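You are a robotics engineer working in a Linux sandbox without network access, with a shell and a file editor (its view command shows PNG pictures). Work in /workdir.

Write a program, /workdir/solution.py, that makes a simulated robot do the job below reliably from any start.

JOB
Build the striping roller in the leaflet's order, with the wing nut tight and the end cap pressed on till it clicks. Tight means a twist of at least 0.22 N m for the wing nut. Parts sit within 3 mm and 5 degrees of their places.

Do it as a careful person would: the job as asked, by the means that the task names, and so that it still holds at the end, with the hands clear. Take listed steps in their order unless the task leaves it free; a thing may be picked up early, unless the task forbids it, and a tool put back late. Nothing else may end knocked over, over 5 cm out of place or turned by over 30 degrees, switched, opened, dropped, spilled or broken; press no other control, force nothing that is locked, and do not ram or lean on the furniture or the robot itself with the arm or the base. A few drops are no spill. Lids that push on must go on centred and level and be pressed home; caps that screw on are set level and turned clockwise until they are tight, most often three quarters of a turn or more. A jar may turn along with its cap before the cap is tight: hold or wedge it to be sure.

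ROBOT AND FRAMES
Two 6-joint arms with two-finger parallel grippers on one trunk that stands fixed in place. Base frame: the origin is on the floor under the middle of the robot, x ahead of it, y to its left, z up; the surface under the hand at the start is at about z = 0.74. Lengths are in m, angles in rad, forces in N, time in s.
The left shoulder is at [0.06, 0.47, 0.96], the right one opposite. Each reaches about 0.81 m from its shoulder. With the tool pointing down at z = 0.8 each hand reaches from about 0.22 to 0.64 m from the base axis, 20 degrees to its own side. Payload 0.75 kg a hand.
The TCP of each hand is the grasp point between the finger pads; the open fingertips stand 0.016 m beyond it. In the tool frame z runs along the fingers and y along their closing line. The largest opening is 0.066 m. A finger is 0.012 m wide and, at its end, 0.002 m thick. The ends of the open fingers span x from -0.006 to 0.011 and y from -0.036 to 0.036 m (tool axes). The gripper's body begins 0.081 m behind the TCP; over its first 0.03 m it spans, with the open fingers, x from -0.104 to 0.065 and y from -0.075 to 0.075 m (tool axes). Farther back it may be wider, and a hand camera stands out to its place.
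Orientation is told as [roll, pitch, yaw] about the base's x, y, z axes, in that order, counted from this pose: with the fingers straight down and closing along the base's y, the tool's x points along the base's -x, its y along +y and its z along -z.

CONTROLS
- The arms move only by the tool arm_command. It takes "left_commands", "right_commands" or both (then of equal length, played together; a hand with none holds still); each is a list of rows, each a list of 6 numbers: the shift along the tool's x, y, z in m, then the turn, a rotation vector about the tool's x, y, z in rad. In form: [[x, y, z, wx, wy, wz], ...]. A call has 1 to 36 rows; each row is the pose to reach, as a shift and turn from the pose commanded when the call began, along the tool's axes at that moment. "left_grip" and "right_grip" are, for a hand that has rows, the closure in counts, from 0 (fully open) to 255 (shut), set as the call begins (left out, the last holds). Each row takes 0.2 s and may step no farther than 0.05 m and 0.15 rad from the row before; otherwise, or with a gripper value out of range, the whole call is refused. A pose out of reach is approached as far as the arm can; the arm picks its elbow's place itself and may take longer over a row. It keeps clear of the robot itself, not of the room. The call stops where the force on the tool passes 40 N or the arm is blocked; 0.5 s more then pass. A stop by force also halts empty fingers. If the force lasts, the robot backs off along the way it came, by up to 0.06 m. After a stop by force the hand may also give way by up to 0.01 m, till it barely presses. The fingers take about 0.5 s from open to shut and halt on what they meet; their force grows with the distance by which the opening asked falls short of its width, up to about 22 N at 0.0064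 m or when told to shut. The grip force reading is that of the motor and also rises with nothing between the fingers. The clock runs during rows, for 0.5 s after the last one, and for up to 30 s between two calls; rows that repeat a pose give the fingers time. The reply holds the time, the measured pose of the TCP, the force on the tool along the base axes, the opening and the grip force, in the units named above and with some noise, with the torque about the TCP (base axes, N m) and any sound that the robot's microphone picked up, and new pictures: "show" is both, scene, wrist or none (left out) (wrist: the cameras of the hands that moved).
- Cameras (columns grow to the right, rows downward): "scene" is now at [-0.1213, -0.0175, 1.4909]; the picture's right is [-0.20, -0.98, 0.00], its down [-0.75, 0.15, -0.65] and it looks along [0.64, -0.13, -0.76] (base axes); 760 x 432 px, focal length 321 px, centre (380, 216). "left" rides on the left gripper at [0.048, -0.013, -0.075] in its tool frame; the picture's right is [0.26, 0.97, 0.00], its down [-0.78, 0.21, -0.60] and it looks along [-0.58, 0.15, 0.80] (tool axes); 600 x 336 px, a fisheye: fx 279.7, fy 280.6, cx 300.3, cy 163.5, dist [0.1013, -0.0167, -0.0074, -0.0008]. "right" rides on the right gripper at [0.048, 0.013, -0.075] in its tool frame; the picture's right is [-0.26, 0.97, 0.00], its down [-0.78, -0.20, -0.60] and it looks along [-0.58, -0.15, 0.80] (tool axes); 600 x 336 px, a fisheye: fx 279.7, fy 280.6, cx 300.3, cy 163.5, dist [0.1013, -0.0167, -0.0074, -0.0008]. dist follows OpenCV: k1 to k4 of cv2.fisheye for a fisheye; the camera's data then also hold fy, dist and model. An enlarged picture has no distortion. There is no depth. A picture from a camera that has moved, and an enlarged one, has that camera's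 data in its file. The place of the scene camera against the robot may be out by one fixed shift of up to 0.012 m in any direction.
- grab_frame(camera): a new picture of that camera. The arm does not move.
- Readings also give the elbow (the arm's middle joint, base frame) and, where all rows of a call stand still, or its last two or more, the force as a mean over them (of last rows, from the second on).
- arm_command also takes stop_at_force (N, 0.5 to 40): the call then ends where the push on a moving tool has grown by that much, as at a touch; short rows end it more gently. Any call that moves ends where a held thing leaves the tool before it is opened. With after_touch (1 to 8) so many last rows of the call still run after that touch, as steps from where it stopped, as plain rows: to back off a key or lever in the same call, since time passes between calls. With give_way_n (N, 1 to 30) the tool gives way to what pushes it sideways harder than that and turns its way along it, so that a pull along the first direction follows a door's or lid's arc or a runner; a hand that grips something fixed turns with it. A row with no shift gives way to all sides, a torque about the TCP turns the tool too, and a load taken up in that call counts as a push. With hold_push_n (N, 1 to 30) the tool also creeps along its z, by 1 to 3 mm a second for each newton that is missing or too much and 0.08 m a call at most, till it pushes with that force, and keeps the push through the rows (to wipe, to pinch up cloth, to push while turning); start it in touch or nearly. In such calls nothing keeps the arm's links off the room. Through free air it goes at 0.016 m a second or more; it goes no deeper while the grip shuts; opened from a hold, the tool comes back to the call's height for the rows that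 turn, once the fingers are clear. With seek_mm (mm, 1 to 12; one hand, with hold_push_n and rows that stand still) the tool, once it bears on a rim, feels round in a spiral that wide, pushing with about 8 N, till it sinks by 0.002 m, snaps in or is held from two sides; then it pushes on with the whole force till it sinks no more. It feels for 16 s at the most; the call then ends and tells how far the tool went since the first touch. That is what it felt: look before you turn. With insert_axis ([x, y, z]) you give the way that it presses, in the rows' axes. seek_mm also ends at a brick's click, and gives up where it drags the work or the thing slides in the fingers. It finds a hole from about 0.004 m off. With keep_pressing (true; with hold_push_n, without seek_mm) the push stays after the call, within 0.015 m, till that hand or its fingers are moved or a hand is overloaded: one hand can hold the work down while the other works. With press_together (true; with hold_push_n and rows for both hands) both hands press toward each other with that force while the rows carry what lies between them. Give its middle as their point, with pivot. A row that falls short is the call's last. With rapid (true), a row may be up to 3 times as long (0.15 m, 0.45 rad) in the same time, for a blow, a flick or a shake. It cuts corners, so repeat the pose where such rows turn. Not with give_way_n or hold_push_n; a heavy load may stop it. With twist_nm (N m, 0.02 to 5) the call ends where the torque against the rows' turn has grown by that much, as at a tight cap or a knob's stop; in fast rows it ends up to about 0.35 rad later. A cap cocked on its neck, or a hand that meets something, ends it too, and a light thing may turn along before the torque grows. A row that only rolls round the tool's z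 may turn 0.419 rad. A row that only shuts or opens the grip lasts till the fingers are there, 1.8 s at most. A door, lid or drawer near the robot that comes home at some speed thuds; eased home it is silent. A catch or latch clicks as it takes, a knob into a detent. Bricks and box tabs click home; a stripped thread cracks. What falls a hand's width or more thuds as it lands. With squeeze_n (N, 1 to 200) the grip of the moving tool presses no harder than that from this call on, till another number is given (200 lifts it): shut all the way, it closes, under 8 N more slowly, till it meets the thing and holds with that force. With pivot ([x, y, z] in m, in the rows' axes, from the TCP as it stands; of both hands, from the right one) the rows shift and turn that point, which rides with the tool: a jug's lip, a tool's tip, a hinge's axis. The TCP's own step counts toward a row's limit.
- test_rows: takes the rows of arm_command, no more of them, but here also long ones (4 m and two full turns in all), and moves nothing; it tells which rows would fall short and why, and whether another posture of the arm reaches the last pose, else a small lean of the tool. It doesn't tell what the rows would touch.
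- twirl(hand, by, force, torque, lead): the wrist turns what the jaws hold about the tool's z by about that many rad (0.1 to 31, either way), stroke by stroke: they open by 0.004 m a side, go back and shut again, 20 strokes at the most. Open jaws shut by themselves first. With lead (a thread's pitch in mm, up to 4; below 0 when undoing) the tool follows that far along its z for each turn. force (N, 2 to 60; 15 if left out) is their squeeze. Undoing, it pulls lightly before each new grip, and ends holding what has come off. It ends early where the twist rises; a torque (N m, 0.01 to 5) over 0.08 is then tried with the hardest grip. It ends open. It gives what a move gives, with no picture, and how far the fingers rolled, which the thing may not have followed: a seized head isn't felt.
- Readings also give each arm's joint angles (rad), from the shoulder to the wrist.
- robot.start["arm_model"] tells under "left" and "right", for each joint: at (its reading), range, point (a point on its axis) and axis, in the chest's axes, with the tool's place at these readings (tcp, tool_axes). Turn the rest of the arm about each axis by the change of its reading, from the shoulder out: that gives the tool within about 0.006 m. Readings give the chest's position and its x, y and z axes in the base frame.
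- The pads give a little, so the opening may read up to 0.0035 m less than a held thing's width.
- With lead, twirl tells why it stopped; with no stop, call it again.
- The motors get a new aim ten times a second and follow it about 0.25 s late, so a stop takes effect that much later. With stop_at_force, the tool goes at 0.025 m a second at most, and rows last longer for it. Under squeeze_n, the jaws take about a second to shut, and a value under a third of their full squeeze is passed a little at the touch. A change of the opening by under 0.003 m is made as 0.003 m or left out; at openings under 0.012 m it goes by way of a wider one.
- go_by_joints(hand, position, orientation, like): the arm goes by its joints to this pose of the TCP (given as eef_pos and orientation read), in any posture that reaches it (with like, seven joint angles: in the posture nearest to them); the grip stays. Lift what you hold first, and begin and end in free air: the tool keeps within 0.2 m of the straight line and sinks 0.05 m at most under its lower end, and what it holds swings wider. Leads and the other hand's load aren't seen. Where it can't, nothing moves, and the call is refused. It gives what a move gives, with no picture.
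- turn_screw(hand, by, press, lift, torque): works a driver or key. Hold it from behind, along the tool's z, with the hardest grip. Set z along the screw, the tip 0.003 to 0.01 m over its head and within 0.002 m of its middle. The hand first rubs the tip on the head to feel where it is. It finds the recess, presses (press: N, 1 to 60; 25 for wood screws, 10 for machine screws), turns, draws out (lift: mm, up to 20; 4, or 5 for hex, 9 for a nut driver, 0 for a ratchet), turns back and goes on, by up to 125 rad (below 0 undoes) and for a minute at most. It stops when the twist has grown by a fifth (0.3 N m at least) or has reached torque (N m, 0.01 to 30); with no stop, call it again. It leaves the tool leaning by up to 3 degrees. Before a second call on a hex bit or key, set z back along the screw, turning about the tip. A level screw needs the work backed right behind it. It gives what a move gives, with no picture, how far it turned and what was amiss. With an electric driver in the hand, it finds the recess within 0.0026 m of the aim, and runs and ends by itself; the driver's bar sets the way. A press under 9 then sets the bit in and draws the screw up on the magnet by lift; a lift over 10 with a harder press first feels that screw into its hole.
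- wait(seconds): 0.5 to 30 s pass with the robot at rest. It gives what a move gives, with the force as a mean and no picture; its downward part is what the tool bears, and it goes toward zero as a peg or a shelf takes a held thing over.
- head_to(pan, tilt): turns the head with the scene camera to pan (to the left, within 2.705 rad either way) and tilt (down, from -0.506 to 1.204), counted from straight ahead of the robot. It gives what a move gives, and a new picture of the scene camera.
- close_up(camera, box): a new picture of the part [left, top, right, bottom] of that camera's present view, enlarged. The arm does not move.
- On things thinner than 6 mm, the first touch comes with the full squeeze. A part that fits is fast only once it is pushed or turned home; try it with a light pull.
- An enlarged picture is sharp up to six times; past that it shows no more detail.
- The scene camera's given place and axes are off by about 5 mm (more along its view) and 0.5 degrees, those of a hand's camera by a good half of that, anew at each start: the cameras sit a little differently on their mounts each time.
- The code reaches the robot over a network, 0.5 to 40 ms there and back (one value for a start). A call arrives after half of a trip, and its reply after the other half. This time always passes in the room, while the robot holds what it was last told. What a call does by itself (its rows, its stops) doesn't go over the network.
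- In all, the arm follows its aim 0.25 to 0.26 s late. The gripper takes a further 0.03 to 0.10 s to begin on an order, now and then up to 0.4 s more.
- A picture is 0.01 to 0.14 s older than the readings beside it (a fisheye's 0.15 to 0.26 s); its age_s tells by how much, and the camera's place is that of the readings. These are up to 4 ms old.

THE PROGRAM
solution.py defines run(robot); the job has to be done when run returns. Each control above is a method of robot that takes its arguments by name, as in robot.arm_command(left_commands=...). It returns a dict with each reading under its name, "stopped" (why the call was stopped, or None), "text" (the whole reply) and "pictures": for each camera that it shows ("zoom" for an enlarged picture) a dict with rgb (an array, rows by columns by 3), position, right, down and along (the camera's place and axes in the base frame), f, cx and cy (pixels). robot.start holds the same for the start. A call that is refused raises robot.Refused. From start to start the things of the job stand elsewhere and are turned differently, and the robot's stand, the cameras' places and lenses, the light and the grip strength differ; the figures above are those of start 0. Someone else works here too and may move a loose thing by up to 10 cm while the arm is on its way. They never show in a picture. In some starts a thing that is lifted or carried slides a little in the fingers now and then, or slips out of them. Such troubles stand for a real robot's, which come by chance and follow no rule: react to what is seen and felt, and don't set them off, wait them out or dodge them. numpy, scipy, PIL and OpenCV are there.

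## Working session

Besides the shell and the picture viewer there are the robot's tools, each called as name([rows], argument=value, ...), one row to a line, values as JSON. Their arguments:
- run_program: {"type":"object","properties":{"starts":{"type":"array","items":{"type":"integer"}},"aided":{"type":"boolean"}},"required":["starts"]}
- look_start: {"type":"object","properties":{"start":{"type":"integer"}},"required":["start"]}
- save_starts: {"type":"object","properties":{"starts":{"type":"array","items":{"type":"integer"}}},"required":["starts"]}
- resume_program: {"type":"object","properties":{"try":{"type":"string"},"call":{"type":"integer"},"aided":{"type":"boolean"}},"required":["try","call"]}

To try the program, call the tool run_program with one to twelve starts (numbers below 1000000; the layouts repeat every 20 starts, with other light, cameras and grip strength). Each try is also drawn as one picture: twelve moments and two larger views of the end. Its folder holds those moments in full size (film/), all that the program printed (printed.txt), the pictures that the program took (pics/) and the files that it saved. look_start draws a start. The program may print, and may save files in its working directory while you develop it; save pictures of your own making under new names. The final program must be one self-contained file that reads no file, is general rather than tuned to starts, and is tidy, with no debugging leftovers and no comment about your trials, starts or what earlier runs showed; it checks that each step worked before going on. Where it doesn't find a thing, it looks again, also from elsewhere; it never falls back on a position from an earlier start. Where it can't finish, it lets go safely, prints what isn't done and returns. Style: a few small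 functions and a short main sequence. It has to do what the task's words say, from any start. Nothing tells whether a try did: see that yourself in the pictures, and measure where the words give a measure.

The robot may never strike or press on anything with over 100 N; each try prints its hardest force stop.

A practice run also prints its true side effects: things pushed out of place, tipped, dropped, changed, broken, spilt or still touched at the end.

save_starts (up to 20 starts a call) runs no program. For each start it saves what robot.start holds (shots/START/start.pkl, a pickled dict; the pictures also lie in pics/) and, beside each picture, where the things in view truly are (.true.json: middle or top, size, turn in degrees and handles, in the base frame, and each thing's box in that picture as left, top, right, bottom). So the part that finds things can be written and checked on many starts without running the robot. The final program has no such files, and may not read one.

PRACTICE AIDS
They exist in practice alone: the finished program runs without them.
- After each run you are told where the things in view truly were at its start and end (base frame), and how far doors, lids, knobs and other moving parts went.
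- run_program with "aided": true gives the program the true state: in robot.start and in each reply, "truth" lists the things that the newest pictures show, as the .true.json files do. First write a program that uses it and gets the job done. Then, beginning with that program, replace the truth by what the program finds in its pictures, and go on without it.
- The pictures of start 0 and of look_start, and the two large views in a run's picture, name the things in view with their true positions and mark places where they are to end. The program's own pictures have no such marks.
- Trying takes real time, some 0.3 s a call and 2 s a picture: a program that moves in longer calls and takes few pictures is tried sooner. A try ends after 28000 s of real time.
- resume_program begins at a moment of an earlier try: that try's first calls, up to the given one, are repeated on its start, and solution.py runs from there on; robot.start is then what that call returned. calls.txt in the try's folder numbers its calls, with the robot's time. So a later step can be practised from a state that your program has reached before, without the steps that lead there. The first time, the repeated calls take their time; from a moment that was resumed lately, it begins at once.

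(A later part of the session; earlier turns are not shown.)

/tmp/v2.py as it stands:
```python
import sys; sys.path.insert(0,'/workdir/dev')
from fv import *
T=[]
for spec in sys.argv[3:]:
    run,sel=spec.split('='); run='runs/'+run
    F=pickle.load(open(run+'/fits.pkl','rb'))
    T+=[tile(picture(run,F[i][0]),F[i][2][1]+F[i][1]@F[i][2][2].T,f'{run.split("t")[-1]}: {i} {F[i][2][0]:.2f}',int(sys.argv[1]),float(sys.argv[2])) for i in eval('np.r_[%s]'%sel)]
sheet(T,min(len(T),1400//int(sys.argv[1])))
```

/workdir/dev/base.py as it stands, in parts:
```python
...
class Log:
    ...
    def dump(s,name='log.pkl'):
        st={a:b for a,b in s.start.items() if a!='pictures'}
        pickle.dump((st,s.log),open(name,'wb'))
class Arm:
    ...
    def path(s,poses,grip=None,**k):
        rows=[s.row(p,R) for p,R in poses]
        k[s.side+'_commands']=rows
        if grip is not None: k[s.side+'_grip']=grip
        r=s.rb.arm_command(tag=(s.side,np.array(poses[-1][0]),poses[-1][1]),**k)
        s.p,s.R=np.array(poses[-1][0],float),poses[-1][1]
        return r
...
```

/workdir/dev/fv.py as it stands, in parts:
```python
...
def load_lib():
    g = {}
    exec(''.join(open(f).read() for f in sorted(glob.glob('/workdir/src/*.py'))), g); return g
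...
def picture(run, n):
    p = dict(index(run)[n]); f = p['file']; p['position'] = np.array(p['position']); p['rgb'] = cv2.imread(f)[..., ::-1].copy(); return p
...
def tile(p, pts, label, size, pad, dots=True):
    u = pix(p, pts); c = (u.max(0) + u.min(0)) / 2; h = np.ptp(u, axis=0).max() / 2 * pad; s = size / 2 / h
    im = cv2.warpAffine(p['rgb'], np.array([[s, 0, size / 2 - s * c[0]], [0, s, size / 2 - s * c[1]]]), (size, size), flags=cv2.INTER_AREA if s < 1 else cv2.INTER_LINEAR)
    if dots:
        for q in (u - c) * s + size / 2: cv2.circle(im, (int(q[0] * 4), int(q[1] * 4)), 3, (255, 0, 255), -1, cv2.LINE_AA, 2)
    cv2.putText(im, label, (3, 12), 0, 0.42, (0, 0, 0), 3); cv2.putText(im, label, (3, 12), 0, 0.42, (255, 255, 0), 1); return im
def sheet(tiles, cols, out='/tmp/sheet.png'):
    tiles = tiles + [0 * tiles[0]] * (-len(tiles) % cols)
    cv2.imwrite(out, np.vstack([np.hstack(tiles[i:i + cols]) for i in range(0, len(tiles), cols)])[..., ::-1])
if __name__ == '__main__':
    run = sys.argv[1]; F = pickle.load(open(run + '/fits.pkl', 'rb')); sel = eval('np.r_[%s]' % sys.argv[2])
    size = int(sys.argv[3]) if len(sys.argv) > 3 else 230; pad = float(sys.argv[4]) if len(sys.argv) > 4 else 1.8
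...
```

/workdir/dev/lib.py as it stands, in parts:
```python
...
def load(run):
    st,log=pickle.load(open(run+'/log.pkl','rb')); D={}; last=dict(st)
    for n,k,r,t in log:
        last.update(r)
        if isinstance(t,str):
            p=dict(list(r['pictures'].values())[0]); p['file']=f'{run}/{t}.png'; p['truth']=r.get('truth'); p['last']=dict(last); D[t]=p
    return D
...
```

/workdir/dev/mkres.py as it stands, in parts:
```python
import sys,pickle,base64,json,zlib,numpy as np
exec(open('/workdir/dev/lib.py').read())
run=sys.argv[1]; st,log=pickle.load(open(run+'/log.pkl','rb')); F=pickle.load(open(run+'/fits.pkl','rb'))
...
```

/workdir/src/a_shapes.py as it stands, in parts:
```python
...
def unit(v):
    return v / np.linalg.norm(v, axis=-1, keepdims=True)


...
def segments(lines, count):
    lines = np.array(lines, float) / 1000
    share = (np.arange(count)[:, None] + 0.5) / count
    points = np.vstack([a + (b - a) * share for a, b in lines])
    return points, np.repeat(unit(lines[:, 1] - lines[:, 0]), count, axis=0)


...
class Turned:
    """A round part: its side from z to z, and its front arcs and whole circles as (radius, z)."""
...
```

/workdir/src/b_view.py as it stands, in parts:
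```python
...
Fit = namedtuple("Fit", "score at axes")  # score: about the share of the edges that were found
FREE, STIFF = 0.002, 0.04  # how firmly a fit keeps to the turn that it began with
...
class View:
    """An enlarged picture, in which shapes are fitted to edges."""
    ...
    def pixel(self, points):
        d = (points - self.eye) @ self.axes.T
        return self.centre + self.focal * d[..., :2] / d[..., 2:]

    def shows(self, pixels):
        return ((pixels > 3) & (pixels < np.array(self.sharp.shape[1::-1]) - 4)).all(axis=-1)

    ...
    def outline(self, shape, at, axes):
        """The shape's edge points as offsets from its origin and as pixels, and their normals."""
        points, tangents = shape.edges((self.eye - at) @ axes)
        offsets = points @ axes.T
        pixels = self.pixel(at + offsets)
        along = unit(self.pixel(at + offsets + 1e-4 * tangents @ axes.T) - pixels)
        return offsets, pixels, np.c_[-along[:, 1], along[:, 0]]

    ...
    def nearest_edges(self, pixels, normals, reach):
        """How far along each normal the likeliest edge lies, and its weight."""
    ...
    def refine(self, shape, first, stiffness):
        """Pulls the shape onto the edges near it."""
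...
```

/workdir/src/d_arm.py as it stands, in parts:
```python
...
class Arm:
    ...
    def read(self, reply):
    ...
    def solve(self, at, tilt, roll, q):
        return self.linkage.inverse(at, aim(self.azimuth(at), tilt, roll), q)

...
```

```bash
cd /workdir && sed -n 195,340p runs/035_start10/log.txt | cut -c1-220; python3 /tmp/v2.py 230 1.8 035_start10=281:287,292:298,305:311,318:324,329:335
```

```text
POINT wing nut #755 t936
  #758 t943 choose f276 [] wing nut left [0.4918 0.1212] 0.77 room 28.1 1
  #761 t948 first_look f276 [0.75] [-3.7, 8.6, 3.6] [-0.0124 -0.003   0.9999]
  #773 t967 check_load f280 [0.6] 0.017 [-0.5, -3.0, -0.0] ([0.483, 0.129, 0.814], 8, -135.0)
  #773 t967 pick f276  [0.72, 0.74, 0.72]
  #773 t967 free_spot f281 [] [0.374 0.   ] [39.0, 72.2]
  #784 t988 put f281 [] [4.8, 2.3, 6.4]
  #787 t995 choose f281 [] wing nut right [0.3726 0.    ] 0.65 room 73.0 1
  #790 t1000 first_look f281 [0.62] [-6.7, 17.5, 2.3] [-0.0397 -0.0002  0.9992]
  #800 t1014 check_load HITCH the wing nut has slipped fits 285 [0.25, 0.42]
  #800 t1014 pick HITCH the wing nut has slipped fits 281 [0.62, 0.71, 0.68, 0.68, 0.25, 0.42]
  #801 t1015 recover f287 [] left
  #815 t1034 put f287 [] [0.5, 3.6, 1.9]
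  #817 t1040 recover f287 [] right
  #818 t1040 choose f287 [] wing nut left [0.3786 0.    ] 0.61 room 36.4 1
  #821 t1046 first_look f287 [0.57] [-1.4, 8.2, 4.2] [-0.0091 -0.0176  0.9998]
  #833 t1063 check_load f291 [0.64] 0.0168 [-3.6, 3.5, 1.9] ([0.374, 0.005, 0.813], 3, 80.0)
  #833 t1063 pick f287  [0.72, 0.67, 0.6]
  #833 t1063 free_spot f292 [] [0.374 0.   ] [39.0, 72.2]
  #844 t1080 put f292 [] [1.6, 2.9, 3.9]
  #847 t1087 choose f292 [] wing nut right [0.3746 0.002 ] 0.64 room 70.2 1
  #850 t1092 first_look f292 [0.58] [-6.9, 16.1, 2.2] [-0.0406 -0.002   0.9992]
  #861 t1106 check_load HITCH the wing nut has slipped fits 296 [0.36, 0.43]
  #861 t1106 pick HITCH the wing nut has slipped fits 292 [0.58, 0.59, 0.69, 0.72, 0.36, 0.43]
  #862 t1108 recover f298 [] left
  #876 t1127 put f298 [] [2.4, 0.8, 0.4]
  #878 t1132 recover f298 [] right
  #879 t1132 choose f298 [] wing nut left [0.3766 0.002 ] 0.64 room 35.8 1
  #882 t1138 first_look f298 [0.58] [-2.1, 9.6, 4.5] [-0.0127 -0.0232  0.9997]
  #894 t1156 check_load f302 [0.7] 0.0168 [-3.1, 3.1, 0.4] ([0.371, 0.01, 0.813], 5, 75.0)
  #894 t1156 pick f298  [0.72, 0.68, 0.69]
  #894 t1156 free_spot f303 [] [0.374 0.   ] [39.0, 72.2]
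  #905 t1173 put f303 [] [2.9, 2.1, 4.5]
  #908 t1179 choose f303 [] wing nut right [0.3746 0.002 ] 0.65 room 70.2 1
  #911 t1185 first_look f303 [0.58] [-6.9, 16.8, 1.6] [-0.0379  0.005   0.9993]
  #923 t1200 check_load f307 [0.45, 0.5] 0.0165 [3.3, 0.5, 0.6] ([0.374, 0.007, 0.812], 0, 65.0)
  #923 t1200 pick f303  [0.56, 0.59, 0.45]
  #927 t1206 check_load HITCH the wing nut has slipped fits 309 [0.44, 0.45]
  #928 t1207 recover f311 [] left
  #942 t1226 put f311 [] [3.3, -0.6, 0.4]
  #944 t1231 recover f311 [] right
  #946 t1234 watch f311 [0.71] [1.1, 1.0, 0.8]
  #946 t1234 on_axle f311 [0.71, 0.43] False 14.3 27.0 ([0.373, 0.008, 0.76], 0, 66.0)
  #948 t1238 choose f313 [] wing nut left [0.3766 0.002 ] 0.64 room 35.8 1
  #951 t1244 first_look f313 [0.64] [-2.6, 9.4, 3.9] [-0.0151 -0.0216  0.9997]
  #963 t1262 check_load f317 [0.63] 0.017 [-3.6, 5.2, 1.6] ([0.373, 0.009, 0.812], 2, 66.0)
  #963 t1262 pick f313  [0.66, 0.66, 0.66]
  #963 t1262 free_spot f318 [] [0.374 0.   ] [39.0, 72.2]
  #974 t1278 put f318 [] [1.0, 3.3, 4.2]
  #977 t1284 choose f318 [] wing nut right [0.3726 0.002 ] 0.62 room 71.3 1
  #980 t1290 first_look f318 [0.6] [-7.2, 16.9, 2.0] [-0.0396 -0.0043  0.9992]
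  #990 t1303 check_load HITCH the wing nut has slipped fits 322 [0.22, 0.49]
  #990 t1303 pick HITCH the wing nut has slipped fits 318 [0.6, 0.72, 0.69, 0.7, 0.22, 0.49]
  #991 t1305 recover f324 [] left
  #1006 t1324 put f324 [] [-1.3, 7.3, 2.0]
  #1008 t1330 recover f324 [] right
  #1009 t1330 choose f324 [] wing nut left [0.3786 0.002 ] 0.63 room 34.7 1
  #1012 t1336 first_look f324 [0.58] [-1.3, 8.6, 4.1] [-0.0126 -0.0216  0.9997]
  #1024 t1354 check_load f328 [0.63] 0.017 [-3.2, 3.2, 2.8] ([0.375, 0.008, 0.813], 0, 77.0)
  #1024 t1354 pick f324  [0.74, 0.66, 0.67]
  #1024 t1354 free_spot f329 [] [0.374 0.   ] [39.0, 72.2]
  #1035 t1371 put f329 [] [-0.0, 2.5, 2.7]
  #1038 t1378 choose f329 [] wing nut right [0.3746 0.    ] 0.63 room 71.9 1
  #1041 t1383 first_look f329 [0.59] [-6.1, 18.0, 2.0] [-0.0388  0.0037  0.9992]
  #1052 t1397 check_load HITCH the wing nut has slipped fits 333 [0.48, 0.39]
  #1052 t1397 pick HITCH the wing nut has slipped fits 329 [0.59, 0.54, 0.47, 0.53, 0.48, 0.39]
  #1053 t1399 recover f335 [] left
  #1068 t1420 put f335 [] [-1.0, 4.2, 1.6]
  #1070 t1426 recover f335 [] right
  #1071 t1426 choose f335 [] wing nut left [0.3766 0.004 ] 0.64 room 34.1 1
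  #1074 t1432 first_look f335 [0.64] [-1.9, 9.4, 4.8] [-0.0148 -0.0191  0.9997]
  #1086 t1450 check_load f339 [0.68] 0.0168 [-3.5, 3.9, 2.1] ([0.369, 0.011, 0.812], 6, 68.0)
  #1086 t1450 pick f335  [0.66, 0.66, 0.69]
  #1086 t1450 free_spot f340 [] [0.374 0.   ] [39.0, 72.2]
  #1097 t1465 put f340 [] [-1.4, 2.1, 1.8]
  #1100 t1472 choose f340 [] wing nut right [0.3726 0.002 ] 0.63 room 71.3 1
  #1103 t1478 first_look f340 [0.62] [-7.0, 16.9, 2.1] [-0.0407 -0.0001  0.9992]
  #1112 t1491 check_load f344 [0.59] 0.0165 [1.1, 0.5, -0.4] ([0.371, 0.007, 0.812], 2, 66.0)
  #1112 t1491 pick f340  [0.7, 0.68, 0.71]
  #1115 t1496 check_load f345 [0.63] 0.0165 [0.7, 0.4, -0.3] ([0.611, -0.036, 0.966], 2, 48.0)
  #1117 t1500 watch f346 [0.67] [1.0, 0.7, 1.2]
  #1120 t1501 gauge f347 [0.61, 0.86, 0.73] e [1.8, -1.8] gap 11.9 lean [-0.9, 0.0] ([0.602, -0.039, 0.948], 3, 48.0)
  #1128 t1510 gauge f350 [0.62, 0.87, 0.75] e [0.9, -1.8] gap 2.1 lean [-2.5, 0.2] ([0.604, -0.04, 0.938], 3, 48.0)
  #1140 t1520 gauge f353 [0.61, 0.78, 0.77] e [-0.1, 0.7] gap -8.9 lean [-0.5, -0.8] ([0.605, -0.04, 0.928], 3, 48.0)
  #1145 t1526 watch f356 [0.64] [0.1, 0.2, -0.4]
  #1145 t1526 on_axle f356 [0.64, 0.77] True 21.0 27.0 ([0.605, -0.04, 0.916], 0, 48.0)
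POINT tighten #1145 t1526
  #1149 t1533 see_nut f358 [0.45, 0.42, 0.62, 0.61] [0.7, -1.3, 1.6] tip [-0.6, 2.2, 24.8] wings 12 gap 8.1 ([0.605, -0.04, 0.916], 0, 48.0)
  #1150 t1534 sweep f362 [] 0 -> 0 0.066 [3.0, 1.5, 3.0] [-0.12, 0.16, -0.02]
  #1151 t1534 see_nut f362 [0.49, 0.4, 0.67, 0.66] [0.8, 0.6, -1.1] tip [-0.9, 2.7, 14.4] wings 12 gap 7.5 ([0.605, -0.04, 0.916], 0, 48.0)
  #1152 t1537 sweep f366 [] 0 -> -33 0.066 [-11.3, -12.3, -1.5] [0.12, -0.04, 0.09]
  #1153 t1537 see_nut f366 [0.52, 0.55, 0.71, 0.65] [0.8, 0.4, 0.3] tip [-0.9, 2.6, 13.7] wings 12 gap 7.5 ([0.605, -0.04, 0.916], 0, 48.0)
  #1154 t1540 sweep f370 [] -33 -> 33 0.066 [-13.5, -7.8, -1.8] [0.02, -0.17, -0.08]
  #1155 t1540 see_nut f370 [0.45, 0.47, 0.61, 0.65] [2.0, 1.2, -2.5] tip [-2.0, -3.0, 16.4] wings 12 gap 7.3 ([0.605, -0.04, 0.916], 0, 48.0)
  #1156 t1541 sweep f374 [] 33 -> 33 0.066 [-1.4, -0.9, 2.9] [-0.11, 0.12, 0.11]
  #1158 t1541 see_nut HITCH the wing nut is not seen on the axle fits 374 [0.23, 0.38, 0.35, 0.47, 0.44, 0.43]
  #1162 t1548 recover f383 [] right
  #1165 t1554 see_nut f383 [0.44, 0.44, 0.65, 0.65] [1.1, -1.0, 1.5] tip [-2.0, 3.5, 25.2] wings 12 gap 7.7 ([0.605, -0.04, 0.916], 0, 48.0)
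  #1166 t1555 sweep f387 [] 0 -> 0 0.066 [-4.6, -3.9, 1.1] [-0.11, 0.13, 0.03]
  #1167 t1555 see_nut f387 [0.46, 0.38, 0.65, 0.66] [0.6, 0.1, -0.6] tip [0.2, 2.8, 17.8] wings 12 gap 7.4 ([0.605, -0.04, 0.916], 0, 48.0)
  #1168 t1557 sweep f391 [] 0 -> -33 0.066 [-10.7, -11.9, -1.1] [0.14, -0.03, 0.15]
  #1169 t1557 see_nut f391 [0.52, 0.63, 0.69, 0.64] [-0.0, 1.1, -0.1] tip [-0.6, 3.0, 13.2] wings 13 gap 7.5 ([0.605, -0.04, 0.916], 0, 48.0)
  #1170 t1560 sweep f395 [] -33 -> 33 0.066 [-14.2, -8.4, -1.1] [0.02, -0.12, -0.1]
  #1171 t1560 see_nut f395 [0.47, 0.46, 0.62, 0.65] [1.2, 0.2, -3.1] tip [-1.7, -2.0, 16.2] wings 12 gap 7.3 ([0.605, -0.04, 0.916], 0, 48.0)
  #1172 t1562 sweep f399 [] 33 -> 33 0.066 [2.7, 0.6, 3.2] [-0.16, 0.11, 0.1]
  #1174 t1562 see_nut f399 [0.47, 0.46, 0.58, 0.36, 0.27, 0.38, 0.47, 0.47] [-0.2, -0.1, -0.4] tip [-0.8, -0.8, 4.9] wings 11 gap 7.3 ([0.605, -0.04, 0.916], 0, 48.0)
  #1175 t1566 sweep f409 [] 33 -> -33 0.0158 [-9.6, -11.3, -2.3] [0.25, 0.0, 0.17]
  #1176 t1570 sweep f409 [] -33 -> 33 0.066 [-14.2, -8.3, -0.4] [0.02, -0.13, -0.11]
  #1178 t1570 see_nut f409 [0.42, 0.6, 0.54, 0.34, 0.45, 0.45, 0.44, 0.63] [-1.1, 1.7, -0.0] tip [1.7, -4.9, 3.5] wings -55 gap 7.3 ([0.604, -0.039, 0.915], 0, -19.0)
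  #1179 t1575 sweep f419 [] 33 -> -33 0.0405 [-8.9, -11.2, -2.5] [0.32, 0.0, 0.13]
  #1180 t1578 sweep f419 [] -33 -> 33 0.066 [-14.3, -7.8, -0.7] [0.0, -0.21, -0.09]
  #1182 t1578 see_nut f419 [0.32, 0.3, 0.53, 0.24, 0.27, 0.3, 0.33, 0.57] [-0.5, 0.1, -0.7] tip [0.5, -2.8, 4.4] wings 54 gap 6.7 ([0.604, -0.039, 0.915], 0, -89.0)
  #1183 t1583 sweep f429 [] 33 -> -33 0.0158 [-11.1, -12.2, -1.1] [0.23, -0.02, 0.14]
  #1184 t1586 sweep f429 [] -33 -> 7 0.0658 [-8.9, -5.9, -0.5] [0.08, -0.16, 0.0]
  #1186 t1586 see_nut f429 [0.37, 0.48, 0.6, 0.38, 0.38, 0.38, 0.39, 0.5] [-0.5, 1.4, -0.0] tip [0.9, -3.9, 4.9] wings -14 gap 6.6 ([0.604, -0.038, 0.915], 0, -156.0)
  #1187 t1590 sweep f439 [] 7 -> -33 0.0158 [-9.0, -11.7, -0.5] [0.19, -0.08, 0.19]
  #1188 t1594 sweep f439 [] -33 -> 33 0.066 [-8.8, -5.0, 0.1] [-0.02, -0.11, -0.04]
  #1190 t1594 see_nut f439 [0.37, 0.6, 0.55, 0.3, 0.44, 0.38, 0.38, 0.62] [-0.6, 0.6, 0.0] tip [0.7, -3.5, 2.8] wings -54 gap 6.7 ([0.604, -0.039, 0.915], 0, 162.0)
  #1191 t1598 sweep f449 [] 33 -> -33 0.0405 [-7.8, -11.2, 0.8] [0.44, -0.13, 0.17]
  #1192 t1602 sweep f449 [] -33 -> 33 0.066 [-10.3, -7.0, -1.1] [0.04, -0.1, -0.11]
  #1194 t1602 see_nut f449 [0.38, 0.52, 0.54, 0.21, 0.26, 0.32, 0.37, 0.56] [-0.6, -1.4, -0.2] tip [0.5, -0.2, 4.3] wings 56 gap 6.3 ([0.604, -0.039, 0.915], 0, 93.0)
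  #1195 t1606 sweep f459 [] 33 -> -33 0.0158 [-10.9, -11.7, -0.5] [0.24, -0.01, 0.15]
  #1196 t1610 sweep f459 [] -33 -> 9 0.066 [-11.5, -7.9, -0.8] [0.07, -0.12, -0.05]
  #1198 t1610 see_nut f459 [0.35, 0.46, 0.55, 0.31, 0.36, 0.29, 0.36, 0.5] [0.6, 0.8, -0.7] tip [-0.7, -3.0, 4.7] wings -12 gap 5.7 ([0.604, -0.039, 0.914], 0, 25.0)
  #1199 t1614 sweep f469 [] 9 -> -33 0.0158 [-10.9, -12.2, -0.8] [0.25, -0.01, 0.15]
  #1200 t1618 sweep f469 [] -33 -> 33 0.066 [-14.8, -8.2, -1.5] [0.03, -0.18, -0.12]
  #1201 t1618 see_nut f469 [0.4, 0.6, 0.56, 0.66] [-0.2, 0.5, 1.1] tip [0.2, -4.0, 2.0] wings -55 gap 6.2 ([0.604, -0.038, 0.914], 0, -19.0)
  #1202 t1622 sweep f473 [] 33 -> -33 0.0405 [-9.9, -11.3, -2.2] [0.42, 0.01, 0.13]
  #1203 t1626 sweep f473 [] -33 -> 33 0.066 [-13.7, -7.8, -0.8] [-0.01, -0.18, -0.12]
  #1205 t1626 see_nut f473 [0.35, 0.52, 0.53, 0.26, 0.25, 0.28, 0.35, 0.55] [-0.2, 0.5, -1.2] tip [-1.0, -2.8, 4.9] wings 55 gap 5.4 ([0.604, -0.039, 0.914], 0, -88.0)
  #1206 t1630 sweep f483 [] 33 -> -33 0.0155 [-11.3, -12.8, -0.8] [0.24, -0.03, 0.14]
  #1207 t1634 sweep f483 [] -33 -> 8 0.066 [-7.4, -4.4, 1.6] [-0.09, 0.02, 0.01]
  #1209 t1634 see_nut f483 [0.36, 0.47, 0.55, 0.4, 0.4, 0.29, 0.39, 0.5] [1.0, -0.4, -0.3] tip [-1.0, -1.8, 5.2] wings -14 gap 5.3 ([0.605, -0.039, 0.914], 0, -156.0)
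  #1210 t1638 sweep f493 [] 8 -> -33 0.0158 [1.0, 1.4, 1.2] [-0.09, 0.21, -0.05]
  #1211 t1641 sweep f493 [] -33 -> 33 0.066 [-14.7, -7.7, -1.0] [0.01, -0.16, -0.13]
  #1212 t1641 see_nut f493 [0.37, 0.61, 0.55, 0.66] [0.4, 0.0, 0.7] tip [-0.5, -3.1, 2.3] wings -54 gap 5.3 ([0.605, -0.038, 0.914], 0, 162.0)
  #1213 t1645 sweep f497 [] 33 -> -33 0.0405 [-9.6, -11.7, -3.0] [0.41, -0.05, 0.18]
  #1214 t1649 sweep f497 [] -33 -> 33 0.066 [-14.8, -7.3, -2.1] [0.03, -0.17, -0.12]
  #1216 t1649 see_nut f497 [0.35, 0.51, 0.53, 0.23, 0.26, 0.31, 0.35, 0.54] [-0.5, 0.0, -0.9] tip [0.0, -3.0, 4.8] wings 56 gap 5.0 ([0.604, -0.038, 0.913], 0, 93.0)
  #1217 t1653 sweep f507 [] 33 -> -33 0.0155 [-10.3, -13.0, -0.4] [0.27, -0.04, 0.14]
  #1218 t1657 sweep f507 [] -33 -> 9 0.0655 [-11.9, -7.9, -2.0] [0.07, -0.2, 0.02]
  #1220 t1657 see_nut HITCH the wing nut is not seen on the axle fits 507 [0.35, 0.36, 0.35, 0.31, 0.49, 0.52]
  #1224 t1664 recover f516 [] right
  #1225 t1665 recover f516 [] left
  #1226 t1666 recover f516 [] right
```

View /tmp/sheet.png

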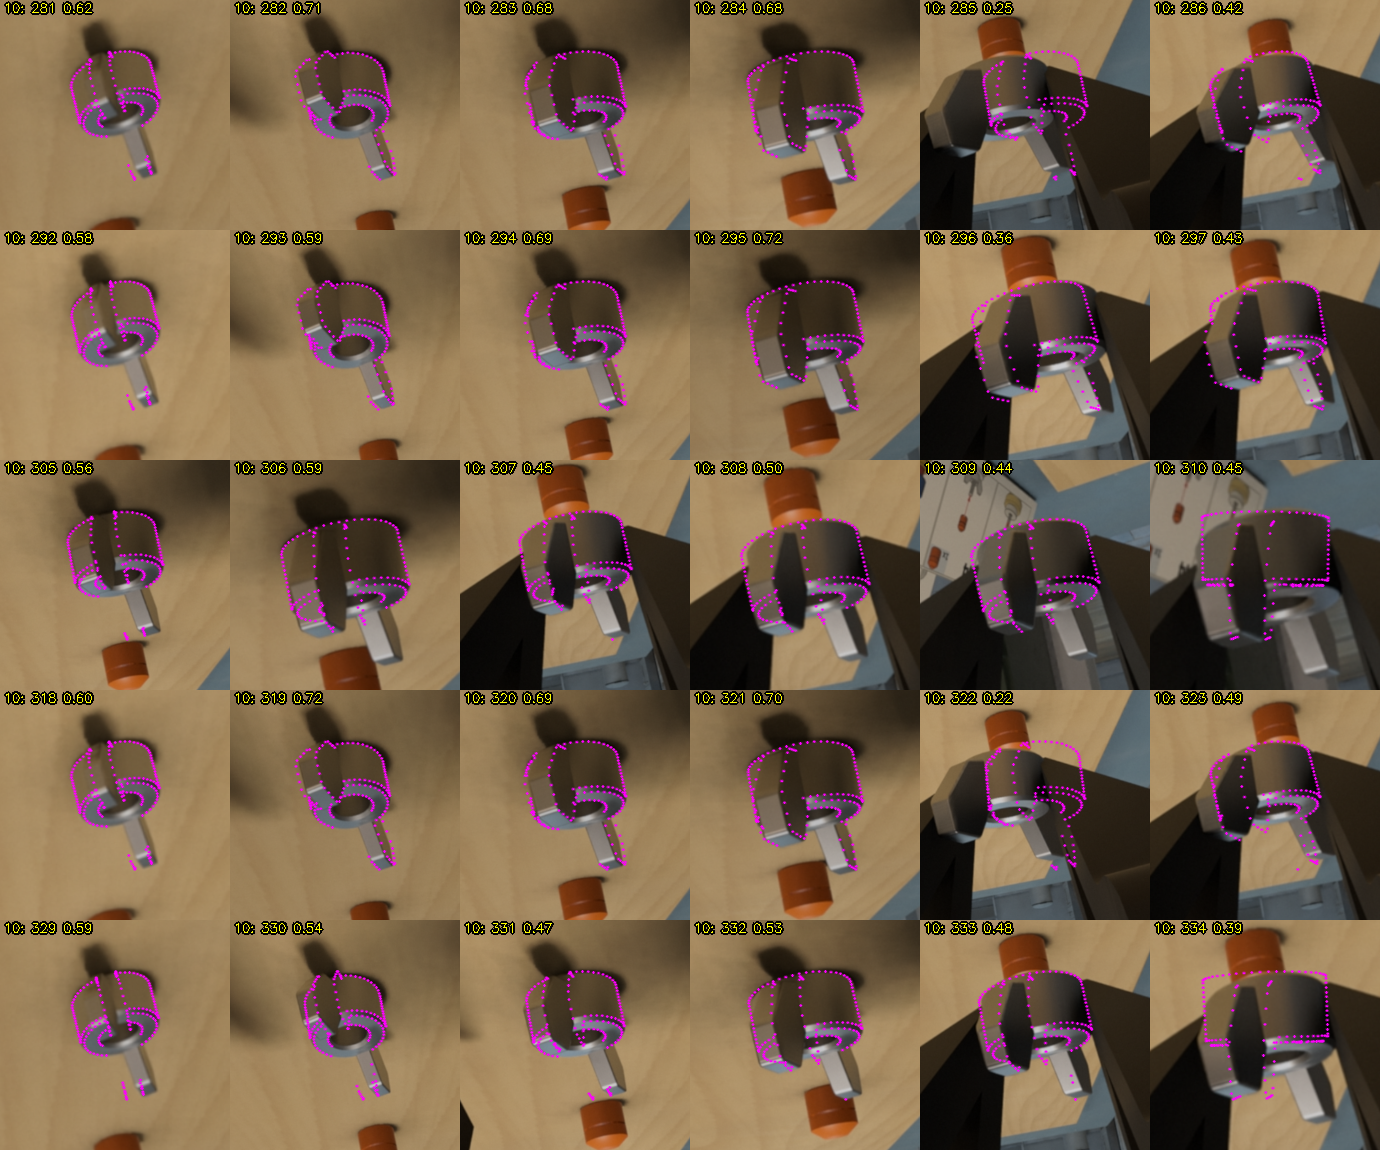

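```bash
cd /workdir && python3 /tmp/v2.py 340 1.5 035_start10=360,364,368,372,380,381,406,417,427,437,513,514
```

```text
(no output)
```

View /tmp/sheet.png

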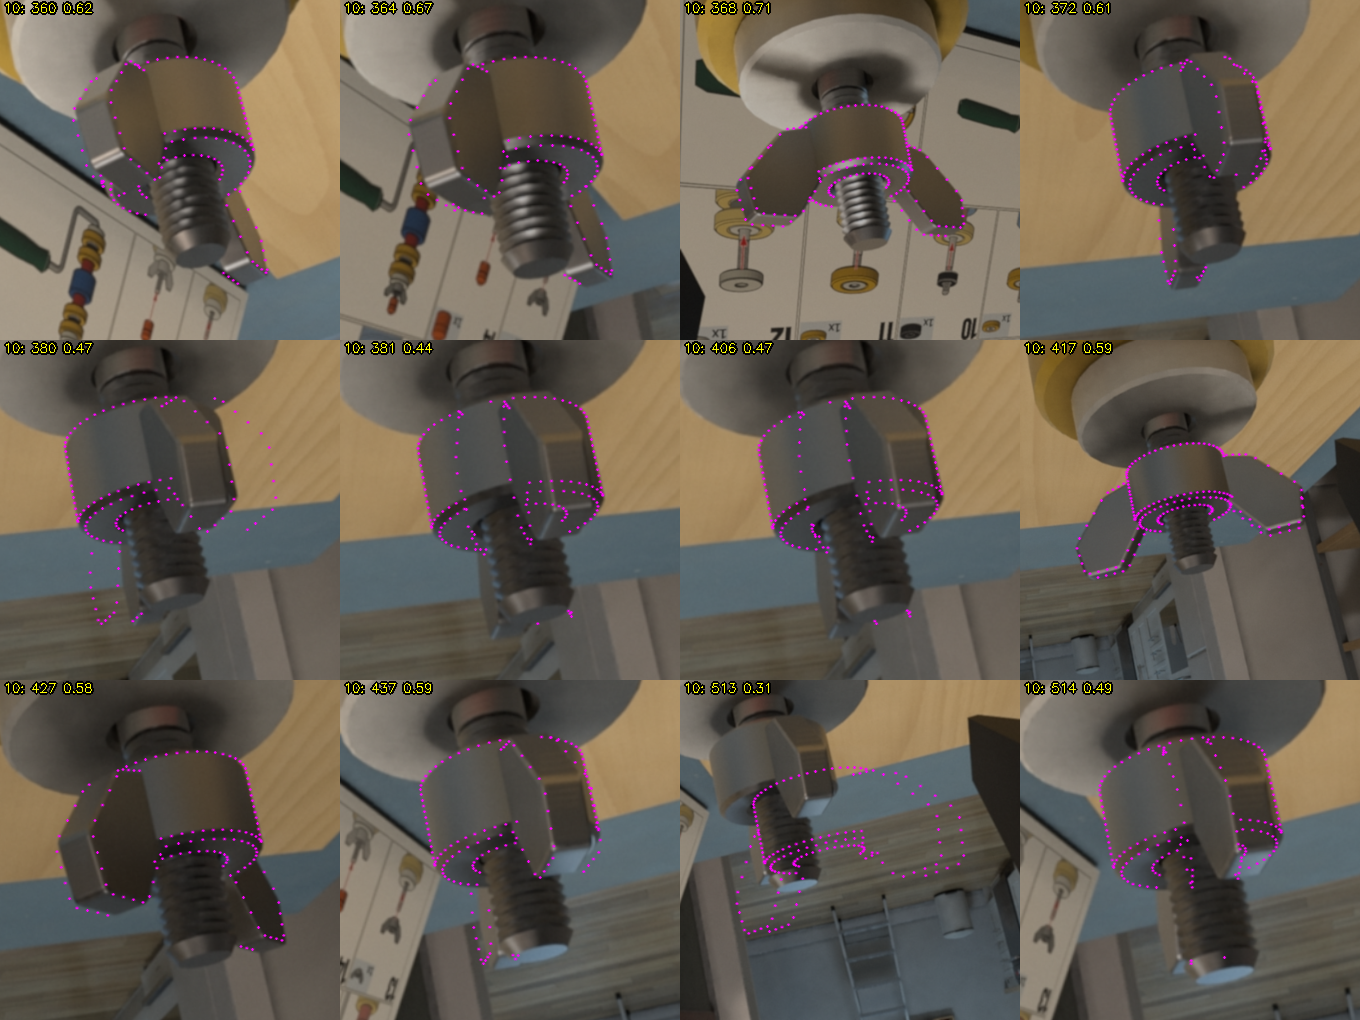

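```bash
cd /workdir && python3 /tmp/v2.py 690 1.15 035_start10=368,417,427,437
```

```text
(no output)
```

View /tmp/sheet.png

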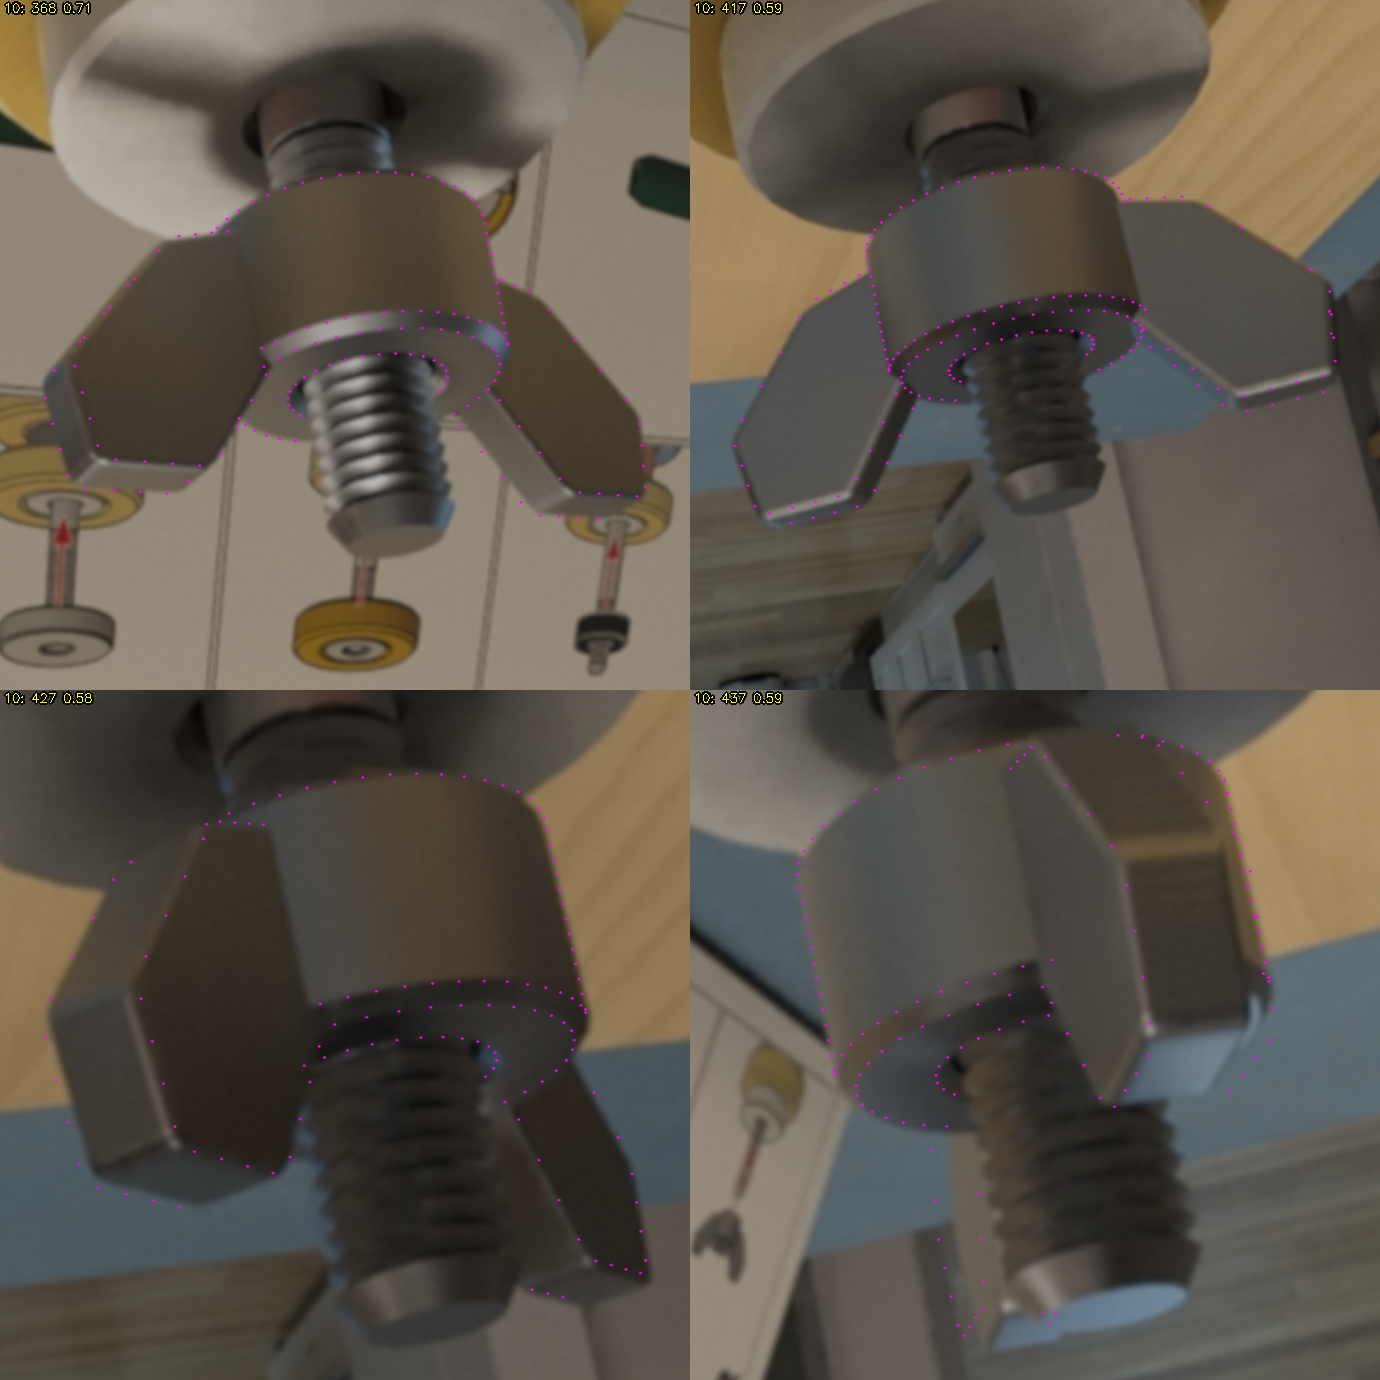

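```bash
cd /workdir && cat > /tmp/n1.py <<'EOF'
import sys; sys.path.insert(0,'/workdir/dev')
from fv import *
import re
from scipy.spatial import ConvexHull
g=load_lib(); globals().update({k:v for k,v in g.items() if not k.startswith('__')})
# dataset: best nut fit for each see_nut picture
D=[]
for run in sorted(glob.glob('runs/035_*')):
    F=pickle.load(open(run+'/fits.pkl','rb')); L=open(run+'/log.txt').read().split('POINT tighten')
    if len(L)<2: continue
    rows=re.findall(r'#(\d+) t\d+ see_nut f(\d+) \[(.*?)\].*wings (\S+)',L[1])
    for n,f,sc,w in rows[::6]:
        fs=[x for x in F[int(f):int(f)+12] if x[0]==int(n)][:-1]
        if not fs: continue
        b=max(fs,key=lambda x:x[2][0])
        if b[2][0]>0.55: D.append((run,int(n),Fit(*b[2])))
print(len(D))
V=[]
for run,n,f in D:
    v=View(picture(run,n)); del v.sharp; v.sharp=v.smooth; V.append(v)
P=np.array([9,0.8,9.5,10.2,8.3,5, 9,2.1,2, 13.4,2,3.1, 20.6,1.6,11, 19.7,1.6,17, 13,1.9,17, 7.9,2.1,10.2])
class Nut:
    def __init__(s,P): s.P=P
    def all(s,eye,P):
        W=P[6:].reshape(-1,3)
        hub=Turned(P[0],(P[1],P[2]),[(P[0],P[2]),(P[0],P[1])],[(P[4],P[3]),(P[5],P[3])])
        lines=[[c*(e,f,1) for c in pair] for e in (-1,1) for f in (-1,1) for pair in zip(W,W[1:])]
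        cross=[[c*(e,f,1) for f in (-1,1)] for e in (-1,1) for c in W[2:5]]
        return [np.vstack(p) for p in zip(hub.edges(eye),segments(lines,4),segments(cross,2))]
    def seen(s,eye):
        points,_=s.all(eye,s.P); W=s.P[6:].reshape(-1,3)
        planes=ConvexHull(np.vstack([W,W*[1,-1,1]])).equations
        rays=1000*points+unit(eye-points)*np.arange(0.8,40)[:,None,None]
        rays[...,0]=np.abs(rays[...,0]); r=np.hypot(rays[...,0],rays[...,1]); z=rays[...,2]
        hub=(r<8.6)&(z>0.3)&(z<9.9); axle=(r<4)&(z<20)
        wings=(rays@planes[:,:3].T+planes[:,3]<-0.05).all(-1)
        return ~(hub|axle|wings).any(0)
    def edges(s,eye):
        m=s.seen(eye); p,t=s.all(eye,s.P); return p[m],t[m]
fits=[f for _,_,f in D]
for it in range(7):
    sh=Nut(P); fits=[v.refine(sh,f,[STIFF,STIFF,FREE]) for v,f in zip(V,fits)]
    print(it,np.mean([f.score for f in fits]).round(3),np.min([f.score for f in fits]).round(2),P.round(2).tolist(),flush=True)
    A=np.zeros((len(P),len(P))); b=np.zeros(len(P))
    for v,f in zip(V,fits):
        eye=(v.eye-f.at)@f.axes; m=sh.seen(eye); off,px,nn=v.outline(sh,f.at,f.axes); sc=v.focal/np.linalg.norm(f.at-v.eye)
        e,w=v.nearest_edges(px,nn,(0.0004 if it<3 else 0.00025)*sc); w=w*v.shows(px)
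        J=[]
        for i in range(len(P)):
            Q=P.copy(); Q[i]+=1e-4; p=sh.all(eye,Q)[0]
            J.append(((v.pixel(f.at+p[m]@f.axes.T)-px)*nn).sum(1)/1e-4 if len(p)==len(m) else 0*e)
        J=np.array(J)/sc*1000; e=e/sc*1000
        K=np.array([((v.pixel(f.at+off+1e-5*mm)-px)*nn).sum(1)*1e5/sc for mm in [*np.eye(3),50*np.cross(f.axes[:,2],off)]])
        G=np.linalg.inv(K*w@K.T+1e-3*np.eye(4)); JK=J*w@K.T
        A+=J*w@J.T-JK@G@JK.T; b+=J@(w*e)-JK@G@(K@(w*e))
    lam=np.full(len(P),3.0); lam[[0,1]]=1e6
    P=P+np.linalg.solve(A+np.diag(lam),b)
pickle.dump((P,D,[tuple(f) for f in fits]) if 0 else (P,[(r,n) for r,n,_ in D],[tuple(f) for f in fits]),open('/tmp/n1.pkl','wb'))
sh=Nut(P); T=[]
for (run,n,_),v,f in list(zip(D,V,fits))[::3][:12]:
    T.append(tile(picture(run,n),f.at+sh.edges((v.eye-f.at)@f.axes)[0]@f.axes.T,'%.2f'%f.score,345,1.15))
sheet(T,4)
EOF
time python3 /tmp/n1.py
```

```text
115
0 0.697 0.59 [9.0, 0.8, 9.5, 10.2, 8.3, 5.0, 9.0, 2.1, 2.0, 13.4, 2.0, 3.1, 20.6, 1.6, 11.0, 19.7, 1.6, 17.0, 13.0, 1.9, 17.0, 7.9, 2.1, 10.2]
1 0.746 0.66 [9.0, 0.8, 9.57, 10.35, 8.33, 5.04, 8.96, 2.26, 2.18, 13.69, 1.91, 3.21, 20.8, 1.76, 11.12, 19.88, 1.69, 17.18, 13.17, 1.87, 17.22, 7.84, 2.06, 10.24]
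2 0.755 0.67 [9.0, 0.8, 9.6, 10.38, 8.33, 5.04, 8.95, 2.3, 2.24, 13.81, 1.87, 3.25, 20.91, 1.78, 11.15, 19.98, 1.72, 17.24, 13.23, 1.85, 17.29, 7.81, 2.03, 10.26]
3 0.757 0.67 [9.0, 0.8, 9.6, 10.38, 8.33, 5.04, 8.95, 2.28, 2.25, 13.84, 1.86, 3.26, 20.95, 1.79, 11.17, 20.01, 1.73, 17.27, 13.25, 1.84, 17.32, 7.8, 2.01, 10.28]
4 0.759 0.67 [9.0, 0.8, 9.6, 10.37, 8.33, 5.05, 8.95, 2.24, 2.22, 13.85, 1.84, 3.25, 20.95, 1.79, 11.17, 20.01, 1.73, 17.26, 13.24, 1.84, 17.3, 7.79, 2.0, 10.28]
5 0.759 0.67 [9.0, 0.8, 9.59, 10.36, 8.33, 5.05, 8.95, 2.23, 2.2, 13.86, 1.84, 3.25, 20.95, 1.79, 11.17, 20.01, 1.73, 17.26, 13.23, 1.84, 17.29, 7.8, 1.99, 10.27]
6 0.759 0.67 [9.0, 0.8, 9.59, 10.36, 8.32, 5.05, 8.95, 2.22, 2.19, 13.86, 1.84, 3.26, 20.95, 1.79, 11.17, 20.01, 1.73, 17.25, 13.23, 1.84, 17.29, 7.8, 2.0, 10.27]
real	0m37.708s
user	0m36.728s
sys	0m0.719s
```

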